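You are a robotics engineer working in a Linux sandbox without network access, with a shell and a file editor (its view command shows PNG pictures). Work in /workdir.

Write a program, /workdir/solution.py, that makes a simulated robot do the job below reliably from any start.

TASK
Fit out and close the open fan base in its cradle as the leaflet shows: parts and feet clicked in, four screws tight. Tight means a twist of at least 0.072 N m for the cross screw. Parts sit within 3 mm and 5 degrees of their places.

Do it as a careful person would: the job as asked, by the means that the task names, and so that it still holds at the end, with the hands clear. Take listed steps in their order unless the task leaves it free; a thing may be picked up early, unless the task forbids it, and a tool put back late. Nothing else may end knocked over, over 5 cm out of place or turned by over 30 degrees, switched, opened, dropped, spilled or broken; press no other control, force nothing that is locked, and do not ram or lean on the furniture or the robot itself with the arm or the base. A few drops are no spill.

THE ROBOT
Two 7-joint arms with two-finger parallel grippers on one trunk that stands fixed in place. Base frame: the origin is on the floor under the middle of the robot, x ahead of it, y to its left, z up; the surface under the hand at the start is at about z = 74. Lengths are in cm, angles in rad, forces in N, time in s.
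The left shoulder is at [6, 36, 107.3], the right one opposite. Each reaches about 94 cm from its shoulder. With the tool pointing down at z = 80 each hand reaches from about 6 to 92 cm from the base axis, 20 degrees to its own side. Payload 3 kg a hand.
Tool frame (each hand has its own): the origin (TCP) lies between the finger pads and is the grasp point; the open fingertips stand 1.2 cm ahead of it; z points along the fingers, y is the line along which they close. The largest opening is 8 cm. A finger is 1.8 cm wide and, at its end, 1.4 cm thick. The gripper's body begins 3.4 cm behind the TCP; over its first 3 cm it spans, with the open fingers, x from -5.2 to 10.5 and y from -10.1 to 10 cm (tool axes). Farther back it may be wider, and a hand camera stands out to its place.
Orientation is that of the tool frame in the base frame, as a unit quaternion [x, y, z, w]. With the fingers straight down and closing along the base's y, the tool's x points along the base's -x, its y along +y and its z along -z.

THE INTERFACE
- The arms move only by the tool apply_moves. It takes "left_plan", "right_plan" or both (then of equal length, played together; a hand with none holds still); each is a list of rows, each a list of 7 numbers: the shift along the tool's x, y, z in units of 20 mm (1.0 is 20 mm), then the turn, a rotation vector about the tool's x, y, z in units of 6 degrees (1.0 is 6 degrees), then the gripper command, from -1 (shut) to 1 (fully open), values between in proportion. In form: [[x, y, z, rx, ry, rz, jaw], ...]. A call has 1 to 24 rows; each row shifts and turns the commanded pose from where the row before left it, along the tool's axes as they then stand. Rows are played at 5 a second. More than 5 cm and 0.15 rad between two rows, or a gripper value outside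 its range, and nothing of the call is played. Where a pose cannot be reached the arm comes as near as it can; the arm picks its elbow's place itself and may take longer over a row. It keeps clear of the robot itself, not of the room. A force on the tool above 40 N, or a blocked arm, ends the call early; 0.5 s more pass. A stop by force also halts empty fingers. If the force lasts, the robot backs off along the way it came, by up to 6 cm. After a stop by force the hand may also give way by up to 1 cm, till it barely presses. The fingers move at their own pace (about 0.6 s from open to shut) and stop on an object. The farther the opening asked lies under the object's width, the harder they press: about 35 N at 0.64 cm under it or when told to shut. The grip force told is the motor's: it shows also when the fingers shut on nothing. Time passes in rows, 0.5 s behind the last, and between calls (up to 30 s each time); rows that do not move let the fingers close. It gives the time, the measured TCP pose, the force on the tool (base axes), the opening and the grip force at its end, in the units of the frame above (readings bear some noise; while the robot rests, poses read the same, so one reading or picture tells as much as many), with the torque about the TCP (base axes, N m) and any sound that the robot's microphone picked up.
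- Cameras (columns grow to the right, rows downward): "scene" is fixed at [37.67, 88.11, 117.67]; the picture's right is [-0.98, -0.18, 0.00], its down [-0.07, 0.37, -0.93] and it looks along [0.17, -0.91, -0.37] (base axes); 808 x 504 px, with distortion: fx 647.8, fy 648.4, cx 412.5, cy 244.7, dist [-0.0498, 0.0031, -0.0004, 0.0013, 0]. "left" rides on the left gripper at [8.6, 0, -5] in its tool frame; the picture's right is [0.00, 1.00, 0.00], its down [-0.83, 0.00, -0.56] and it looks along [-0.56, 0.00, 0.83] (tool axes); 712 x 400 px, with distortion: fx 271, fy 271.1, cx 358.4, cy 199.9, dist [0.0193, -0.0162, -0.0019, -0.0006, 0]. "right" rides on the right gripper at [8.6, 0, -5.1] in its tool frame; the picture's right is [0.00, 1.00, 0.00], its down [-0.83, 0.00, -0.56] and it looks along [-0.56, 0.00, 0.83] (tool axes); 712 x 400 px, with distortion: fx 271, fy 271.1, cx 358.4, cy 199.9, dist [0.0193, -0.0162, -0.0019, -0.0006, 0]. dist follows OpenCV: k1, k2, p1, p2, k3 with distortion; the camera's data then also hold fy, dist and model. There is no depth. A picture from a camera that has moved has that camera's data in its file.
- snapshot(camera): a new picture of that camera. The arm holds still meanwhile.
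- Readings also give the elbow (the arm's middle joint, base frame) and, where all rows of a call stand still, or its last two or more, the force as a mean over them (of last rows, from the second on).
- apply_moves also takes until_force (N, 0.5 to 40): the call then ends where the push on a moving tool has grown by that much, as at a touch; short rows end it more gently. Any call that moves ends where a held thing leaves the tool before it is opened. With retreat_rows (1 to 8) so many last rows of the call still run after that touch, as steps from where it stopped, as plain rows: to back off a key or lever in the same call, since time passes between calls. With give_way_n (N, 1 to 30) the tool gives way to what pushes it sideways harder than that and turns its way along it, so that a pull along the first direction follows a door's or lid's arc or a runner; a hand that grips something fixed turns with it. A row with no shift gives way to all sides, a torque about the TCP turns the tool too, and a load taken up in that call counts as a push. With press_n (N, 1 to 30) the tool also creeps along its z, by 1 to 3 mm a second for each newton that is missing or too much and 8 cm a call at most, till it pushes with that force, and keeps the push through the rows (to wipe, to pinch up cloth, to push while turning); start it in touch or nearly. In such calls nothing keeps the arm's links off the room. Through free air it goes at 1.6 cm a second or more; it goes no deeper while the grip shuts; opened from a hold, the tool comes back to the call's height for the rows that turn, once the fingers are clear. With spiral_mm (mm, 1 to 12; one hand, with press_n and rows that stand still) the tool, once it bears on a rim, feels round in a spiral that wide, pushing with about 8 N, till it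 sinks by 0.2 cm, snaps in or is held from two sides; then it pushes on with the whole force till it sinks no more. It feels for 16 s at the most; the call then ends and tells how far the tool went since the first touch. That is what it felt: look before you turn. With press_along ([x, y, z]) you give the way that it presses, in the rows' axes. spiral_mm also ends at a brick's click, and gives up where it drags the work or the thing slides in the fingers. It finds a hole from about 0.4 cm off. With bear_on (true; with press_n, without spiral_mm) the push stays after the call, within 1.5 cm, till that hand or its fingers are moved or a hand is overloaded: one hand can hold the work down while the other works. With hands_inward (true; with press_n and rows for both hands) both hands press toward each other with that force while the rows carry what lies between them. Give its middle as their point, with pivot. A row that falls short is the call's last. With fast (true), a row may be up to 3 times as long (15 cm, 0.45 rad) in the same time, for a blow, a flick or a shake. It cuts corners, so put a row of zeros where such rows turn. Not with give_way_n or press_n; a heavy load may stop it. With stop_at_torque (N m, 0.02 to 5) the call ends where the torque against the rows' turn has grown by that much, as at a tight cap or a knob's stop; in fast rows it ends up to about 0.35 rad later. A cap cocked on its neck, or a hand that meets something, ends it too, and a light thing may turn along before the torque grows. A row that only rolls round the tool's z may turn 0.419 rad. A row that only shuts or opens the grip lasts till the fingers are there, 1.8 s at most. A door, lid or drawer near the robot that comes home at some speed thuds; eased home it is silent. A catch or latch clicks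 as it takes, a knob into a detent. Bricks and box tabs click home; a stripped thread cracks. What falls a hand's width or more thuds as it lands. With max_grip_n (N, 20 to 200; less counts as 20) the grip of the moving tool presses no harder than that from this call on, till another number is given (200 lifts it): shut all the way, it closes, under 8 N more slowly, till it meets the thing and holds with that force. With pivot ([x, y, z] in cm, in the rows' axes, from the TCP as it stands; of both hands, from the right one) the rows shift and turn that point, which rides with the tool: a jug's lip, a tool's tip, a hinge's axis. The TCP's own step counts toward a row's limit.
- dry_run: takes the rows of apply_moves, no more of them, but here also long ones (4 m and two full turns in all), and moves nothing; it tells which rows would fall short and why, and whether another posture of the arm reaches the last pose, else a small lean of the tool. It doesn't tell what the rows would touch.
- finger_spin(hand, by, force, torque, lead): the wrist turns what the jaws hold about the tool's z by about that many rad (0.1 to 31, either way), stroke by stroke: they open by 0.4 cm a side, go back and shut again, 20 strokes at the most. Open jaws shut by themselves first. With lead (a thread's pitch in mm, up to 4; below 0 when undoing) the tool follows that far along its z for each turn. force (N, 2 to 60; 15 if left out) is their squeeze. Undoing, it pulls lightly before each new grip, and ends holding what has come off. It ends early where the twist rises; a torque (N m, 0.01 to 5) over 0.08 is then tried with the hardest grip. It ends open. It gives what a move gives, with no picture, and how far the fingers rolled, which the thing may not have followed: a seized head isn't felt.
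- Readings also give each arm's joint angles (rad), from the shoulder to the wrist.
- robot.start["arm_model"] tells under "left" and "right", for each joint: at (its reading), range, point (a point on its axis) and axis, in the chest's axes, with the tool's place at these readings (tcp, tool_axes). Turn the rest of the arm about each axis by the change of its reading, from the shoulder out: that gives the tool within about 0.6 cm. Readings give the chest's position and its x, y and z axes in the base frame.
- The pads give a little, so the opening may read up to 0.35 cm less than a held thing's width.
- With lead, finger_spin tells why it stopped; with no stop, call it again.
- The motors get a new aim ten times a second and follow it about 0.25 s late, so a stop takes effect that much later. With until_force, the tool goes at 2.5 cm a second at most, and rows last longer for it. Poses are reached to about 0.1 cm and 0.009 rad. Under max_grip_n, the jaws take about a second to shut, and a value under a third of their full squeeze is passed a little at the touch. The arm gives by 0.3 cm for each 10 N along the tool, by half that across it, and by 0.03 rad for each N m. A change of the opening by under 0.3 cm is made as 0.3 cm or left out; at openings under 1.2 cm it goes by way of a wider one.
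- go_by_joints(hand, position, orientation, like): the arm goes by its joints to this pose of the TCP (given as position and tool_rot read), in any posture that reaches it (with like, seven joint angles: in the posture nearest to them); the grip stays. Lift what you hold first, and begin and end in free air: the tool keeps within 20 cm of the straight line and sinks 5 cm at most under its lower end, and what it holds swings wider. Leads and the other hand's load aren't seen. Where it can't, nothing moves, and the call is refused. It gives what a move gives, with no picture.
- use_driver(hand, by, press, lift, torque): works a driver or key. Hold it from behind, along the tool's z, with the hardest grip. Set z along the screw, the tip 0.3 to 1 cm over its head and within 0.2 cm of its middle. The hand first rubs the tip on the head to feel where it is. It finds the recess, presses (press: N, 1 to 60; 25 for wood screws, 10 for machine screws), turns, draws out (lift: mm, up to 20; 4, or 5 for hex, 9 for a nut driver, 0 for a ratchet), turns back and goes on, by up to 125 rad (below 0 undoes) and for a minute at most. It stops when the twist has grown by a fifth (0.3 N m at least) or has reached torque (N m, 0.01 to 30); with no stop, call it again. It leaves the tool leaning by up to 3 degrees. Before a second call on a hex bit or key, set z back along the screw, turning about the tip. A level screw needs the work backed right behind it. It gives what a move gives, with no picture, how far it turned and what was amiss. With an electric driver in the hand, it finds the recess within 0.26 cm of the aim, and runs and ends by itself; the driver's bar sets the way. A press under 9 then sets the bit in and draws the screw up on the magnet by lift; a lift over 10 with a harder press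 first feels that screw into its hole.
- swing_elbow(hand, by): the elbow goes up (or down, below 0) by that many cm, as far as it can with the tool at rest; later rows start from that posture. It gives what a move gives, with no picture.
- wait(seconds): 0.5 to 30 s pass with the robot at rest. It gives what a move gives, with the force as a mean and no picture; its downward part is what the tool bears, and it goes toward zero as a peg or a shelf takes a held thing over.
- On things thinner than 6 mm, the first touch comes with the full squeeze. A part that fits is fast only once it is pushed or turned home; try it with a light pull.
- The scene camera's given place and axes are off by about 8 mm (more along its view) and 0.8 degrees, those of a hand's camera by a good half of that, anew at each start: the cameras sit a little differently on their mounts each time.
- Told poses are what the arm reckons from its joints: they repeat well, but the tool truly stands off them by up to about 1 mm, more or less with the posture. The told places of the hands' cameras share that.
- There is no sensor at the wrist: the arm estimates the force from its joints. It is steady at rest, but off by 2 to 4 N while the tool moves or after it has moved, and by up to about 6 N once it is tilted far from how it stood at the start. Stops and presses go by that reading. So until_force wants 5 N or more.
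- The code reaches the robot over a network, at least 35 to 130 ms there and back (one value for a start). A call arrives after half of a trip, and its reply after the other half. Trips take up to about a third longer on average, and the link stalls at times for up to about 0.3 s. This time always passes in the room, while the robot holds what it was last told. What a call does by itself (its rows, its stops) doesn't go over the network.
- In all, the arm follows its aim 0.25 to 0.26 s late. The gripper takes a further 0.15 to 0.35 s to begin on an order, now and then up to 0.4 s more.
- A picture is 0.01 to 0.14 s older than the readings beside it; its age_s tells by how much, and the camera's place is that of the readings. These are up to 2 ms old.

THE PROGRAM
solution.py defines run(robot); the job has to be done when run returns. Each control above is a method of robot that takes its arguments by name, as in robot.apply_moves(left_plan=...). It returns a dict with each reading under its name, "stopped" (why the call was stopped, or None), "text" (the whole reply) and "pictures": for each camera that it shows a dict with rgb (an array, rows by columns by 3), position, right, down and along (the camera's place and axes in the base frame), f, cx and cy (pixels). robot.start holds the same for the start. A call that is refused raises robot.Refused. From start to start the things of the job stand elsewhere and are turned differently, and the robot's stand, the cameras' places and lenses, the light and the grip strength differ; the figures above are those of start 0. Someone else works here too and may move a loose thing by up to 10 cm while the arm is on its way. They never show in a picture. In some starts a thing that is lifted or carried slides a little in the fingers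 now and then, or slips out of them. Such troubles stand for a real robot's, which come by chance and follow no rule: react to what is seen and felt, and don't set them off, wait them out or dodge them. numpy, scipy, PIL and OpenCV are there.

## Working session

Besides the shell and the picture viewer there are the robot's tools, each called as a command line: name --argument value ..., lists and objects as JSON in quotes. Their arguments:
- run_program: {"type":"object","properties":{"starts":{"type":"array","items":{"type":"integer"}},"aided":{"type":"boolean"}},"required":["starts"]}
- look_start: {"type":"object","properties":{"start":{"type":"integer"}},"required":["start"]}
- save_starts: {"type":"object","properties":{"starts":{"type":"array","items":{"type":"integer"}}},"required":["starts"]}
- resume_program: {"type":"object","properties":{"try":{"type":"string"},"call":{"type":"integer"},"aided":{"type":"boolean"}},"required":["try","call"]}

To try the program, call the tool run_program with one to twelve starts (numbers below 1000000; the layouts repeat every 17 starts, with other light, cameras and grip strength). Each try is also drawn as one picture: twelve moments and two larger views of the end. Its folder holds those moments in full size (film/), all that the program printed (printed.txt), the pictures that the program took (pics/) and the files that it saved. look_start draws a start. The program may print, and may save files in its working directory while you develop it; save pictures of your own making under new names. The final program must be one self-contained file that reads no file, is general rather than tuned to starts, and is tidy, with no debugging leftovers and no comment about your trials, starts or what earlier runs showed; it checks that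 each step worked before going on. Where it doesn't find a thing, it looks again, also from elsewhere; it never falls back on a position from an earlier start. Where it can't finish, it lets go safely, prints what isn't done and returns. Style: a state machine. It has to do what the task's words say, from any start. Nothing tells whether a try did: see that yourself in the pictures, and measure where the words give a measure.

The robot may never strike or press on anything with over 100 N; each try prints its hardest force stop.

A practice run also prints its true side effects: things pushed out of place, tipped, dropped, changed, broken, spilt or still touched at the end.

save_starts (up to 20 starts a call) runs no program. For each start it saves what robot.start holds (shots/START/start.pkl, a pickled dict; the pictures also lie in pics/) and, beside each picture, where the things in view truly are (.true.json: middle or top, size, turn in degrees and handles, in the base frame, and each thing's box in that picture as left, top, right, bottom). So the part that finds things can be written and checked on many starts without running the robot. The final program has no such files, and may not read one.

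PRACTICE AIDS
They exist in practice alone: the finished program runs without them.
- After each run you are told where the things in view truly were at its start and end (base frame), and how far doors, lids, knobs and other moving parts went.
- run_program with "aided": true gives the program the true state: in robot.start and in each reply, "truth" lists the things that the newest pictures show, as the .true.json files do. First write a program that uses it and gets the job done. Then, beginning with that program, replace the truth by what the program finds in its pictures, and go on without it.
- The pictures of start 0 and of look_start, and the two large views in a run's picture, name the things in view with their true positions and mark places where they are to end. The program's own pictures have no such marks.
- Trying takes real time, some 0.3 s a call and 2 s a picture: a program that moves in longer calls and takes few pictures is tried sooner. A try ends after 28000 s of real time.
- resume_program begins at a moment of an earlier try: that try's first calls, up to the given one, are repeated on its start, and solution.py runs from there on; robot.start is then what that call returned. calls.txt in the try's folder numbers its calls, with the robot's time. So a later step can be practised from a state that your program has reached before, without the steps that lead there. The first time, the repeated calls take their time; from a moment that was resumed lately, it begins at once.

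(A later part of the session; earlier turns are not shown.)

run_program --starts '[0,5,10,13]'

```text
start 0: the program ran to its end; ended at 229 s after 173 calls; force stops 0; side effects: none; picture: runs/022_start0/film.png
truly, at the start (base frame, cm): hanger plate middle [77.2, 11.0, 74.6], turned -88.0 degrees; run capacitor middle [66.2, 35.2, 74.9], turned 99.0 degrees; speed switch middle [40.8, 10.6, 75.0], turned -137.0 degrees; terminal block middle [46.1, 19.6, 74.9], turned 15.0 degrees; cross screw middle [45.8, -16.2, 74.8], turned -137.0 degrees; cross screw middle [78.0, 11.7, 76.1], turned -107.0 degrees; cross screw middle [44.9, -8.1, 74.8], turned 162.0 degrees; cross screw middle [45.2, 8.5, 74.8], turned -24.0 degrees; rubber foot middle [76.3, 8.2, 75.1], turned 172.0 degrees; rubber foot middle [77.6, -5.3, 75.0], turned 141.0 degrees; rubber foot middle [73.2, -1.6, 75.0], turned 88.0 degrees; red screwdriver middle [57.7, -23.3, 75.5], turned -18.0 degrees; open fan base middle [59.0, 11.0, 77.5], turned -90.0 degrees; sleeve bush middle [58.5, -31.5, 74.7], turned -90.0 degrees; felt ring middle [52.5, -31.5, 74.7], turned -90.0 degrees; shaft spacer middle [64.5, -31.5, 74.6], turned -90.0 degrees
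truly, at the end (base frame, cm): hanger plate middle [77.2, 11.0, 74.6], turned -88.0 degrees; run capacitor middle [66.2, 35.2, 74.9], turned 99.0 degrees; speed switch middle [40.8, 10.6, 75.0], turned -137.0 degrees; terminal block middle [46.1, 19.6, 74.9], turned 15.0 degrees; cross screw middle [45.8, -16.2, 74.8], turned -137.0 degrees; cross screw middle [78.0, 11.7, 76.1], turned -107.0 degrees; cross screw middle [44.4, -0.6, 74.3], turned 174.0 degrees; cross screw middle [45.2, 8.5, 74.8], turned -24.0 degrees; rubber foot middle [76.3, 8.2, 75.1], turned 172.0 degrees; rubber foot middle [77.6, -5.3, 75.0], turned 141.0 degrees; rubber foot middle [73.2, -1.6, 75.0], turned 88.0 degrees; solder tube middle [61.0, 52.4, 87.2], turned -90.0 degrees; open fan base middle [59.0, 11.0, 77.5], turned -90.0 degrees; fuse tube middle [61.0, 59.2, 86.2], turned -90.0 degrees; fan base leaflet middle [94.6, 10.9, 87.3], turned -90.0 degrees; studded end shield middle [55.0, -42.0, 78.1], turned -84.0 degrees
1539, in step
    state()
    ~~~~~^^
  File "solution.py", line 1351, in fit_part
    move = self.plan(part, [self.base(mouth) - 0.8 * UP], yaws, most_lean=33)
  File "solution.py", line 1559, in g
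    r=f(*a,**k)
  File "solution.py", line 1162, in plan
    return plan_move(sorted(picks, key=lambda pick: pick.cost), ground, thing.shape, np.array(spots), yaws, most_lean)
  File "solution.py", line 1024, in plan_move
    bounds, rests = np.array(list(GRIPS[shape].rests.items())).T
                                  ^^^^^^^^^^^^^^^^^^^^^^^^
AttributeError: 'list' object has no attribute 'items'

start 5: the program ran to its end; ended at 120 s after 62 calls; force stops 0; side effects: none; picture: runs/022_start5/film.png
truly, at the start (base frame, cm): hanger plate middle [76.8, -8.3, 74.6], turned -92.0 degrees; run capacitor middle [62.1, 16.6, 74.9], turned 33.0 degrees; speed switch middle [78.0, 16.7, 75.0], turned -148.0 degrees; terminal block middle [58.8, 9.2, 74.9], turned 33.0 degrees; cross screw middle [44.7, -25.1, 74.8], turned -79.0 degrees; cross screw middle [79.7, -8.5, 74.9], turned -109.0 degrees; cross screw middle [48.2, -14.7, 74.8], turned -127.0 degrees; cross screw middle [70.4, -24.0, 74.8], turned -48.0 degrees; rubber foot middle [44.5, -6.6, 75.0], turned 71.0 degrees; rubber foot middle [47.7, -28.9, 75.0], turned -126.0 degrees; rubber foot middle [76.8, -16.6, 75.1], turned 58.0 degrees; solder tube middle [61.0, 32.4, 87.2], turned -90.0 degrees; open fan base middle [59.0, -9.0, 77.5], turned -90.0 degrees; fuse tube middle [61.0, 39.2, 86.2], turned -90.0 degrees; felt ring middle [52.5, -51.5, 74.7], turned -90.0 degrees; red screwdriver middle [66.7, -42.4, 75.5], turned -23.0 degrees
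truly, at the end (base frame, cm): hanger plate middle [76.8, -8.3, 74.6], turned -92.0 degrees; run capacitor middle [62.1, 16.6, 74.9], turned 33.0 degrees; speed switch middle [78.0, 16.7, 75.0], turned -148.0 degrees; terminal block middle [58.8, 9.2, 74.9], turned 33.0 degrees; cross screw middle [44.7, -25.1, 74.8], turned -79.0 degrees; cross screw middle [79.7, -8.5, 74.9], turned -109.0 degrees; cross screw middle [48.2, -14.7, 74.8], turned -127.0 degrees; cross screw middle [70.4, -24.0, 74.8], turned -48.0 degrees; rubber foot middle [44.5, -6.6, 75.0], turned 71.0 degrees; rubber foot middle [47.7, -28.9, 75.0], turned -126.0 degrees; rubber foot middle [76.8, -16.6, 75.1], turned 58.0 degrees; open fan base middle [59.0, -9.0, 77.5], turned -90.0 degrees; felt ring middle [52.5, -51.5, 74.7], turned -90.0 degrees; oil bottle middle [61.0, 52.8, 89.0], turned -90.0 degrees; studded end shield middle [55.0, -62.0, 78.1], turned -84.0 degrees; sleeve bush middle [58.5, -51.5, 74.7], turned -90.0 degrees
1539, in step
    state()
    ~~~~~^^
  File "solution.py", line 1351, in fit_part
    move = self.plan(part, [self.base(mouth) - 0.8 * UP], yaws, most_lean=33)
  File "solution.py", line 1559, in g
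    r=f(*a,**k)
  File "solution.py", line 1162, in plan
    return plan_move(sorted(picks, key=lambda pick: pick.cost), ground, thing.shape, np.array(spots), yaws, most_lean)
  File "solution.py", line 1024, in plan_move
    bounds, rests = np.array(list(GRIPS[shape].rests.items())).T
                                  ^^^^^^^^^^^^^^^^^^^^^^^^
AttributeError: 'list' object has no attribute 'items'

start 10: the program ran to its end; ended at 104 s after 57 calls; force stops 0; side effects: none; picture: runs/022_start10/film.png
truly, at the start (base frame, cm): hanger plate middle [77.2, 1.0, 74.6], turned -88.0 degrees; run capacitor middle [64.2, 23.0, 74.9], turned -106.0 degrees; speed switch middle [77.8, 18.9, 75.0], turned -48.0 degrees; terminal block middle [82.1, 27.4, 74.9], turned -168.0 degrees; cross screw middle [47.5, 2.1, 74.8], turned 180.0 degrees; cross screw middle [69.2, -15.9, 74.8], turned -40.0 degrees; cross screw middle [68.8, -21.1, 74.8], turned 133.0 degrees; cross screw middle [69.7, 11.4, 74.8], turned 108.0 degrees; rubber foot middle [75.2, -8.9, 75.1], turned 73.0 degrees; rubber foot middle [49.1, -10.0, 75.0], turned -145.0 degrees; rubber foot middle [46.8, -17.9, 75.0], turned -27.0 degrees; red screwdriver middle [64.7, -27.0, 75.5], turned -1.0 degrees; felt ring middle [52.5, -41.5, 74.7], turned -90.0 degrees; open fan base middle [59.0, 1.0, 77.5], turned -90.0 degrees; sleeve bush middle [58.5, -41.5, 74.7], turned -90.0 degrees; solder tube middle [61.0, 42.4, 87.2], turned -90.0 degrees
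truly, at the end (base frame, cm): hanger plate middle [77.2, 1.0, 74.6], turned -88.0 degrees; run capacitor middle [64.2, 23.0, 74.9], turned -106.0 degrees; speed switch middle [77.8, 18.9, 75.0], turned -48.0 degrees; terminal block middle [82.1, 27.4, 74.9], turned -168.0 degrees; cross screw middle [47.5, 2.1, 74.8], turned 180.0 degrees; cross screw middle [69.2, -15.9, 74.8], turned -40.0 degrees; cross screw middle [69.7, 11.4, 74.8], turned 108.0 degrees; rubber foot middle [75.2, -8.9, 75.1], turned 73.0 degrees; rubber foot middle [49.1, -10.0, 75.0], turned -145.0 degrees; rubber foot middle [46.8, -17.9, 75.0], turned -27.0 degrees; open fan base middle [59.0, 1.0, 77.5], turned -90.0 degrees; solder tube middle [61.0, 42.4, 87.2], turned -90.0 degrees; fan base leaflet middle [94.2, 1.0, 87.3], turned -90.0 degrees; studded end shield middle [55.0, -52.0, 78.1], turned -84.0 degrees; felt ring middle [52.5, -41.5, 74.7], turned -90.0 degrees; sleeve bush middle [58.5, -41.5, 74.7], turned -90.0 degrees
1539, in step
    state()
    ~~~~~^^
  File "solution.py", line 1351, in fit_part
    move = self.plan(part, [self.base(mouth) - 0.8 * UP], yaws, most_lean=33)
  File "solution.py", line 1559, in g
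    r=f(*a,**k)
  File "solution.py", line 1162, in plan
    return plan_move(sorted(picks, key=lambda pick: pick.cost), ground, thing.shape, np.array(spots), yaws, most_lean)
  File "solution.py", line 1024, in plan_move
    bounds, rests = np.array(list(GRIPS[shape].rests.items())).T
                                  ^^^^^^^^^^^^^^^^^^^^^^^^
AttributeError: 'list' object has no attribute 'items'

start 13: the program ran to its end; ended at 107 s after 63 calls; force stops 0; side effects: none; picture: runs/022_start13/film.png
truly, at the start (base frame, cm): hanger plate middle [76.5, -0.6, 74.6], turned -87.0 degrees; run capacitor middle [78.5, 15.7, 74.9], turned -125.0 degrees; speed switch middle [52.4, 28.3, 75.0], turned 121.0 degrees; terminal block middle [43.8, -0.1, 74.9], turned 52.0 degrees; cross screw middle [46.8, -5.3, 74.8], turned -133.0 degrees; cross screw middle [78.5, -10.1, 74.9], turned 169.0 degrees; cross screw middle [81.1, -7.8, 74.9], turned 144.0 degrees; cross screw middle [48.2, -1.5, 74.8], turned -147.0 degrees; rubber foot middle [77.9, -5.0, 75.1], turned 142.0 degrees; rubber foot middle [50.3, -14.9, 75.0], turned 31.0 degrees; rubber foot middle [46.1, -16.2, 75.0], turned -151.0 degrees; solder tube middle [61.0, 42.4, 87.2], turned -90.0 degrees; fuse tube middle [61.0, 49.2, 86.2], turned -90.0 degrees; round capacitor middle [61.0, 56.0, 86.9], turned -90.0 degrees; open fan base middle [59.0, 1.0, 77.5], turned -90.0 degrees; red screwdriver middle [72.3, -24.8, 75.5], turned 27.0 degrees
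truly, at the end (base frame, cm): hanger plate middle [76.5, -0.6, 74.6], turned -87.0 degrees; run capacitor middle [78.5, 15.7, 74.9], turned -125.0 degrees; speed switch middle [52.4, 28.3, 75.0], turned 121.0 degrees; terminal block middle [43.8, -0.1, 74.9], turned 52.0 degrees; cross screw middle [46.8, -5.3, 74.8], turned -133.0 degrees; cross screw middle [78.5, -10.1, 74.9], turned 169.0 degrees; cross screw middle [81.1, -7.8, 74.9], turned 144.0 degrees; cross screw middle [48.2, -1.5, 74.8], turned -147.0 degrees; rubber foot middle [77.9, -5.0, 75.1], turned 142.0 degrees; rubber foot middle [50.3, -14.9, 75.0], turned 31.0 degrees; rubber foot middle [46.1, -16.2, 75.0], turned -151.0 degrees; open fan base middle [59.0, 1.0, 77.5], turned -90.0 degrees; fan base leaflet middle [94.6, -0.9, 87.3], turned -89.0 degrees; red screwdriver middle [72.3, -24.8, 75.5], turned 27.0 degrees; solder tube middle [61.0, 42.4, 87.2], turned -90.0 degrees; studded end shield middle [55.0, -52.0, 78.1], turned -84.0 degrees
1539, in step
    state()
    ~~~~~^^
  File "solution.py", line 1351, in fit_part
    move = self.plan(part, [self.base(mouth) - 0.8 * UP], yaws, most_lean=33)
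  File "solution.py", line 1559, in g
    r=f(*a,**k)
  File "solution.py", line 1162, in plan
    return plan_move(sorted(picks, key=lambda pick: pick.cost), ground, thing.shape, np.array(spots), yaws, most_lean)
  File "solution.py", line 1024, in plan_move
    bounds, rests = np.array(list(GRIPS[shape].rests.items())).T
                                  ^^^^^^^^^^^^^^^^^^^^^^^^
AttributeError: 'list' object has no attribute 'items'
```

```bash
cd /workdir; ls dev dev/src runs | head -100; wc -l dev/src/*
```

```text
dev:
ba1.pkl
ba1.py
cal.pkl
cr0.pkl
e1.py
e10.py
e2.py
e3.py
e4.py
e5.py
e6.py
e7.py
e8.py
e9.py
ed.py
geo.py
lay.py
mk.sh
mont.py
off.py
par.sh
rec.py
src
t1.py
t10.py
t11.py
t12.py
t13.py
t14.py
t2.py
t3.py
t4.py
t5.py
t6.py
t7.py
t8.py
t9.py
v.py
xlib.py

dev/src:
00_head.py
10_shapes.py
12_models.py
20_see.py
22_spots.py
24_fit.py
26_find.py
30_arm.py
40_plan.py
42_grasp.py
50_hands.py
60_job.py

runs:
002_start0
003_start0
004_start0
005_start0
006_start0
007_start0
008_start0
009_start0
010_start0
011_start0
012_start0
013_start0
014_start0
015_start0
016_start0
017_start0
018_start0
019_start0
020_start1
020_start11
020_start3
020_start4
021_start0
021_start10
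021_start12
021_start13
021_start14
021_start15
021_start16
021_start2
021_start5
021_start7
021_start8
021_start9
022_start0
022_start10
022_start13
022_start5
   98 dev/src/00_head.py
   48 dev/src/10_shapes.py
   85 dev/src/12_models.py
  176 dev/src/20_see.py
   66 dev/src/22_spots.py
   55 dev/src/24_fit.py
  105 dev/src/26_find.py
  261 dev/src/30_arm.py
   51 dev/src/40_plan.py
  108 dev/src/42_grasp.py
  204 dev/src/50_hands.py
  286 dev/src/60_job.py
 1543 total
```

```bash
cd /workdir/dev; cat src/00_head.py src/10_shapes.py src/12_models.py
```

```text
"""Fits out and closes the fan base: three parts, the plate, four screws, three feet.

Lengths are in cm and angles in degrees. The file has five layers: the shapes of the things,
seeing, moving, planning, and the state machine that does the job.
"""
import collections
import copy

import cv2
import numpy as np
from scipy.optimize import least_squares
from scipy.spatial import ConvexHull
from scipy.spatial.transform import Rotation

# ---------------------------------------------------------------------------------- geometry

UP = np.array([0.0, 0.0, 1.0])


def unit(v):
    return v / np.maximum(np.linalg.norm(v, axis=-1, keepdims=True), 1e-9)


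def dot(a, b):
    return np.sum(a * b, axis=-1)


def wrap(angle, period=360.0):
    return (angle + period / 2) % period - period / 2


def heading(v):
    return np.degrees(np.arctan2(v[..., 1], v[..., 0]))


def apart(a, b):
    """The level distance between two points."""
    return np.linalg.norm((np.asarray(a) - b)[..., :2], axis=-1)


def at_height(point, z):
    return np.array([point[0], point[1], z])


def rot(axes, *angles):
    return Rotation.from_euler(axes, angles, degrees=True).as_matrix().reshape(3, 3)


def ring(radius, z, count=32):
    a = np.arange(count) * 2 * np.pi / count
    return np.c_[radius * np.cos(a), radius * np.sin(a), np.full(count, z)]


def lattice(*axes):
    """All combinations of the given values, one a row."""
    return np.stack(np.meshgrid(*axes, indexing='ij'), -1).reshape(-1, len(axes)).astype(float)


def span(low, high, step):
    return np.linspace(low, high, int(np.ceil(abs(high - low) / step - 1e-6)) + 1)


class Pose:
    """A rigid placement. Calling it carries points from its own frame to the outer one."""

    def __init__(self, p=(0, 0, 0), R=None):
        self.p = np.array(p, float)
        self.R = np.eye(3) if R is None else R

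    @classmethod
    def level(cls, x, y, yaw, z=0.0):
        return cls((x, y, z), rot('Z', yaw))

    def __call__(self, points):
        return np.asarray(points, float) @ self.R.T + self.p

    def __matmul__(self, other):
        return Pose(self(other.p), self.R @ other.R)

    def inv(self):
        return Pose(-self.p @ self.R, self.R.T)

    def moved(self, shift=(0, 0, 0), turn=(0, 0, 0)):
        """Shifted, and turned about its own origin by a rotation vector (outer axes, rad)."""
        return Pose(self.p + shift, cv2.Rodrigues(np.array(turn, float))[0] @ self.R)

    @property
    def yaw(self):
        return heading(self.R[:, 0])

    @property
    def tilt(self):
        return np.degrees(np.arccos(np.clip(self.R[2, 2], -1, 1)))


class Trouble(Exception):
    """A step did not work; it may be tried again."""


# ---------------------------------------------------------------------------------- shapes
# The cradle, the base and the plate share one kind of frame: x ahead, y along the base toward
# its flat end, z as in the room.

TABLE = 74.0
BOARD_TOP, HOLDER_TOP, PLATE_TOP, RIM_TOP = 75.2, 75.8, 79.7, 79.9


def slab(x0, x1, y0, y1, z):
    return np.array([[x0, y0, z], [x1, y0, z], [x1, y1, z], [x0, y1, z]], float)


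def mirrored(half, z):
    half = np.c_[half, np.full(len(half), z)]
    return np.vstack([half, half[::-1] * [-1, 1, 1]])


def along_edge(polygon, step, outward=0.0):
    """Evenly spaced points along a level convex polygon, moved outward by some distance."""
    closed = np.vstack([polygon, polygon[:1]])
    lengths = np.r_[0, np.cumsum(np.linalg.norm(np.diff(closed, axis=0), axis=1))]
    marks = np.arange(step / 2, lengths[-1], step)
    points = np.column_stack([np.interp(marks, lengths, c) for c in closed.T])
    normals = unit(np.cross(np.diff(closed, axis=0), UP))[np.searchsorted(lengths, marks) - 1]
    return points + outward * normals * np.sign(dot(normals, points - polygon.mean(0)))[:, None]


DOTS = lattice([-7, 7], [-12.5, 12.5], [75.24])
SCREW_RACK = lattice([-5.5, -1.5, 2.5, 6.5], [-19.31], [HOLDER_TOP])
FOOT_RACK = lattice([-4.5, 0.5, 5.5], [-22.92], [HOLDER_TOP])
BOSSES = np.array([(-2.5, 10.12, 79.57), (2.0, -9.4, 79.57), (2.5, 10.12, 79.57), (-2.0, -9.4, 79.57)])
SCREW_HOLES = BOSSES * [1, 1, 0]                                             # z = 0 is the plate's top
FOOT_HOLES = np.array([(0, 8.32, 0), (3.6, -5.5, 0), (-3.6, -5.5, 0)])
PLATE_HOLES = np.vstack([SCREW_HOLES, FOOT_HOLES])

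RIM = mirrored([(3.1, 11.63), (3.7, 11.45), (4.15, 10.95), (5.95, 7.4), (6.35, 6.1), (6.45, 4.8), (6.4, 0.5),
                (6.05, -5.2), (5.7, -7), (5.15, -8.65), (4.3, -9.8), (3.2, -10.85), (1.6, -11.55), (0.5, -11.65)], RIM_TOP)
BOARD = slab(-8.7, 8.7, -14, 14, BOARD_TOP)
HOLDER = slab(-7.5, 8.5, -24.7, -17.4, HOLDER_TOP)
HOLLOW = along_edge(RIM, 1.0, -1.6) * [1, 1, 0] + 77.6 * UP
PLATE_EDGE = along_edge(RIM, 1.0, -0.42) * [1, 1, 0]
FIXTURES = [BOARD, HOLDER, *(hole + ring(0.5, -0.6) for hole in SCREW_RACK),
            slab(-1.9, 1.9, -13.8, 13.8, 78.5), slab(-8.5, 8.5, 2.3, 5.6, 78.5), slab(-8.5, 8.5, -6.2, -2.9, 78.5), RIM,
            slab(-9, 15, -46, -40.7, 76.2), slab(-12, 16, -75, -46, 83),     # the motor kit
            slab(-45, 50, 34.5, 60, 84), slab(-12, 16, 39, 60, 95)]            # the side table with its bottles
LEAFLETS = [(26, -20, 20), (21, -75, -39)]                                   # lower edge, from y, to y



def box(x, y, z, centre=(0, 0, 0), round_by=0.0):
    """The corners of a box of the given size, or points on its rounded corners."""
    corner = unit(lattice(*[[0, 1, 2.4]] * 3)[1:]) * round_by + np.array([x, y, z]) / 2 - round_by
    return np.unique((corner[:, None] * lattice(*[[-1, 1]] * 3)).reshape(-1, 3).round(6), axis=0) + centre


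def lathe(*profile, at=(0, 0, 0), count=24):
    """A convex turned piece with a profile of (radius, z)."""
    return np.vstack([ring(radius, z, count) for radius, z in profile]) + at


def disc(radius, at, count=12):
    return lathe((radius, 0), (radius, 0.003), at=at, count=count)


class Shape:
    """A thing as convex pieces, cut up into short edges. Its z points up when it is in its place.

    Marks are flat pieces that hide nothing. Turns are the ways in which it may lie, as angles about
    z, x and y. The cue is the look by which it is first noticed.
    """

    def __init__(self, name, cue, pieces, marks=(), turns=(), step=0.25):
        self.name, self.cue, self.pieces = name, cue, pieces
        self.turns = [rot('ZXY', *angles) for angles in turns]
        hulls = [ConvexHull(points) for points in [*pieces, *marks]]
        self.planes = [np.unique(hull.equations.round(4), axis=0) for hull in hulls[:len(pieces)]]
        self.corners = np.vstack(pieces)
        self.radius = np.linalg.norm(self.corners, axis=1).max()
        self.width = np.ptp(self.corners[:, 0])
        self.tip = self.corners[:, 2].min() * UP
        rows = []
        for hull in hulls:
            normals = hull.equations[:, :3]
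            for face, k in np.argwhere(hull.neighbors > np.arange(len(normals))[:, None]):
                other = hull.neighbors[face, k]
                a, b = hull.points[np.delete(hull.simplices[face], k)]
                count = int(np.linalg.norm(b - a) / step + 0.9)
                if normals[face] @ normals[other] < 0.9999:
                    rows += [(a + (b - a) * (i + 0.5) / count, (b - a) / count, normals[face], normals[other])
                             for i in range(count)]
        self.points, self.edges, *self.faces = np.array(rows).transpose(1, 0, 2)

    def outline(self, view, pose):
        """The edges that a view shows: their points, their normals in the picture, their weights."""
        rays = pose.inv()(view.camera.p) - self.points
        one, other = (dot(rays, normals) > 0 for normals in self.faces)
        weights = (one ^ other) + 0.5 * (one & other & (dot(*self.faces) < 0.75))
        shown = np.flatnonzero(weights)
        for planes in self.planes:
            height = self.points[shown] @ planes[:, :3].T + planes[:, 3] + 0.004
            climb = rays[shown] @ planes[:, :3].T + 1e-12
            enter = np.where(climb < 0, -height / climb, 0).max(1, initial=0)
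            shown = shown[enter > np.where(climb > 0, -height / climb, 1).min(1)]
        points = pose(self.points[shown])
        along = view.project(points + self.edges[shown] @ pose.R.T) - view.project(points)
        return points, unit(along[:, ::-1] * [1, -1]), weights[shown] * np.linalg.norm(along, axis=1)


YAWS = np.arange(0, 360, 12)
CAPACITOR = Shape('capacitor', 'yellow',
                  [box(1.96, 3.72, 1.76, round_by=0.42)] + [box(0.3, 0.7, 0.06, (x, -2.22, 0)) for x in (-0.4, 0.4)],
                  turns=lattice(YAWS, [0], [0]))
SWITCH = Shape('switch', 'grey', [box(2.92, 3.3, 2.0)],
               [disc(0.28, at) for at in lattice([-1, 1], [-1.2, 1.2], [1.11])]
               + [disc(0.7, (0, 0, 1.15), 6) @ rot('Z', 30), disc(0.3, (0, 0, 1.15))],
               turns=lattice(YAWS[:15], [0], [0]))
TERMINAL = Shape('terminal block', 'brown',
                 [box(3.57, 1.97, 1.76)] + [box(0.06, 1.97, 0.2, (x, 0, 0.98)) for x in (-0.6, 0.6)],
                 [disc(0.24, at) for at in lattice([-1.2, 0, 1.2], [-0.5, 0.5], [0.96])],
                 turns=lattice(YAWS[:15], [0], [0]))
FOOT = Shape('foot', 'black', [lathe((0.9, -0.7), (0.76, 0.7)), lathe((0.2, -0.7), (0.2, -1.0), (0.1, -1.15), count=12)],
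             turns=[(0, 0, 0), (0, 180, 0), *lattice(YAWS[::2], [32, 95, 140], [0])], step=0.2)
SCREW = Shape('screw', 'glint', [lathe((0.41, 0.3), (0.41, 0.7), (0.35, 0.78)), lathe((0.24, 0.3), (0.24, -0.78), count=12)],
              [disc(0.26, (0, 0, 0.78), 16)], turns=[(0, 0, 0), (0, 180, 0), *lattice(YAWS, [80], [0])], step=0.12)
PLATE = Shape('plate', 'pale', [np.vstack([PLATE_EDGE, PLATE_EDGE - 0.1 * UP]), box(2.8, 3.2, 1.2, (0, 0.45, 0.6))],
              [disc(0.28, at) for at in PLATE_HOLES], turns=lattice(np.arange(0, 360, 4), [0], [0]), step=0.5)
DRIVER = Shape('screwdriver', 'red',
               [lathe((0.7, 9.2), (1.15, 8.9), (1.5, 8.3), (1.62, 7.4)),
                lathe((1.62, 7.4), (1.58, 4.3), (1.45, 2.8), (1.22, 1.2)),
                lathe((1.22, 1.2), (1.3, -0.4), (1.15, -0.9), (0.85, -1.2)),
                lathe((0.27, -1.2), (0.27, -9.8), count=12), lathe((0.27, -9.8), (0.27, -10.6), (0.06, -11.2), count=12)],
               turns=lattice(np.arange(0, 360, 4), [90], [0]), step=0.4)
```

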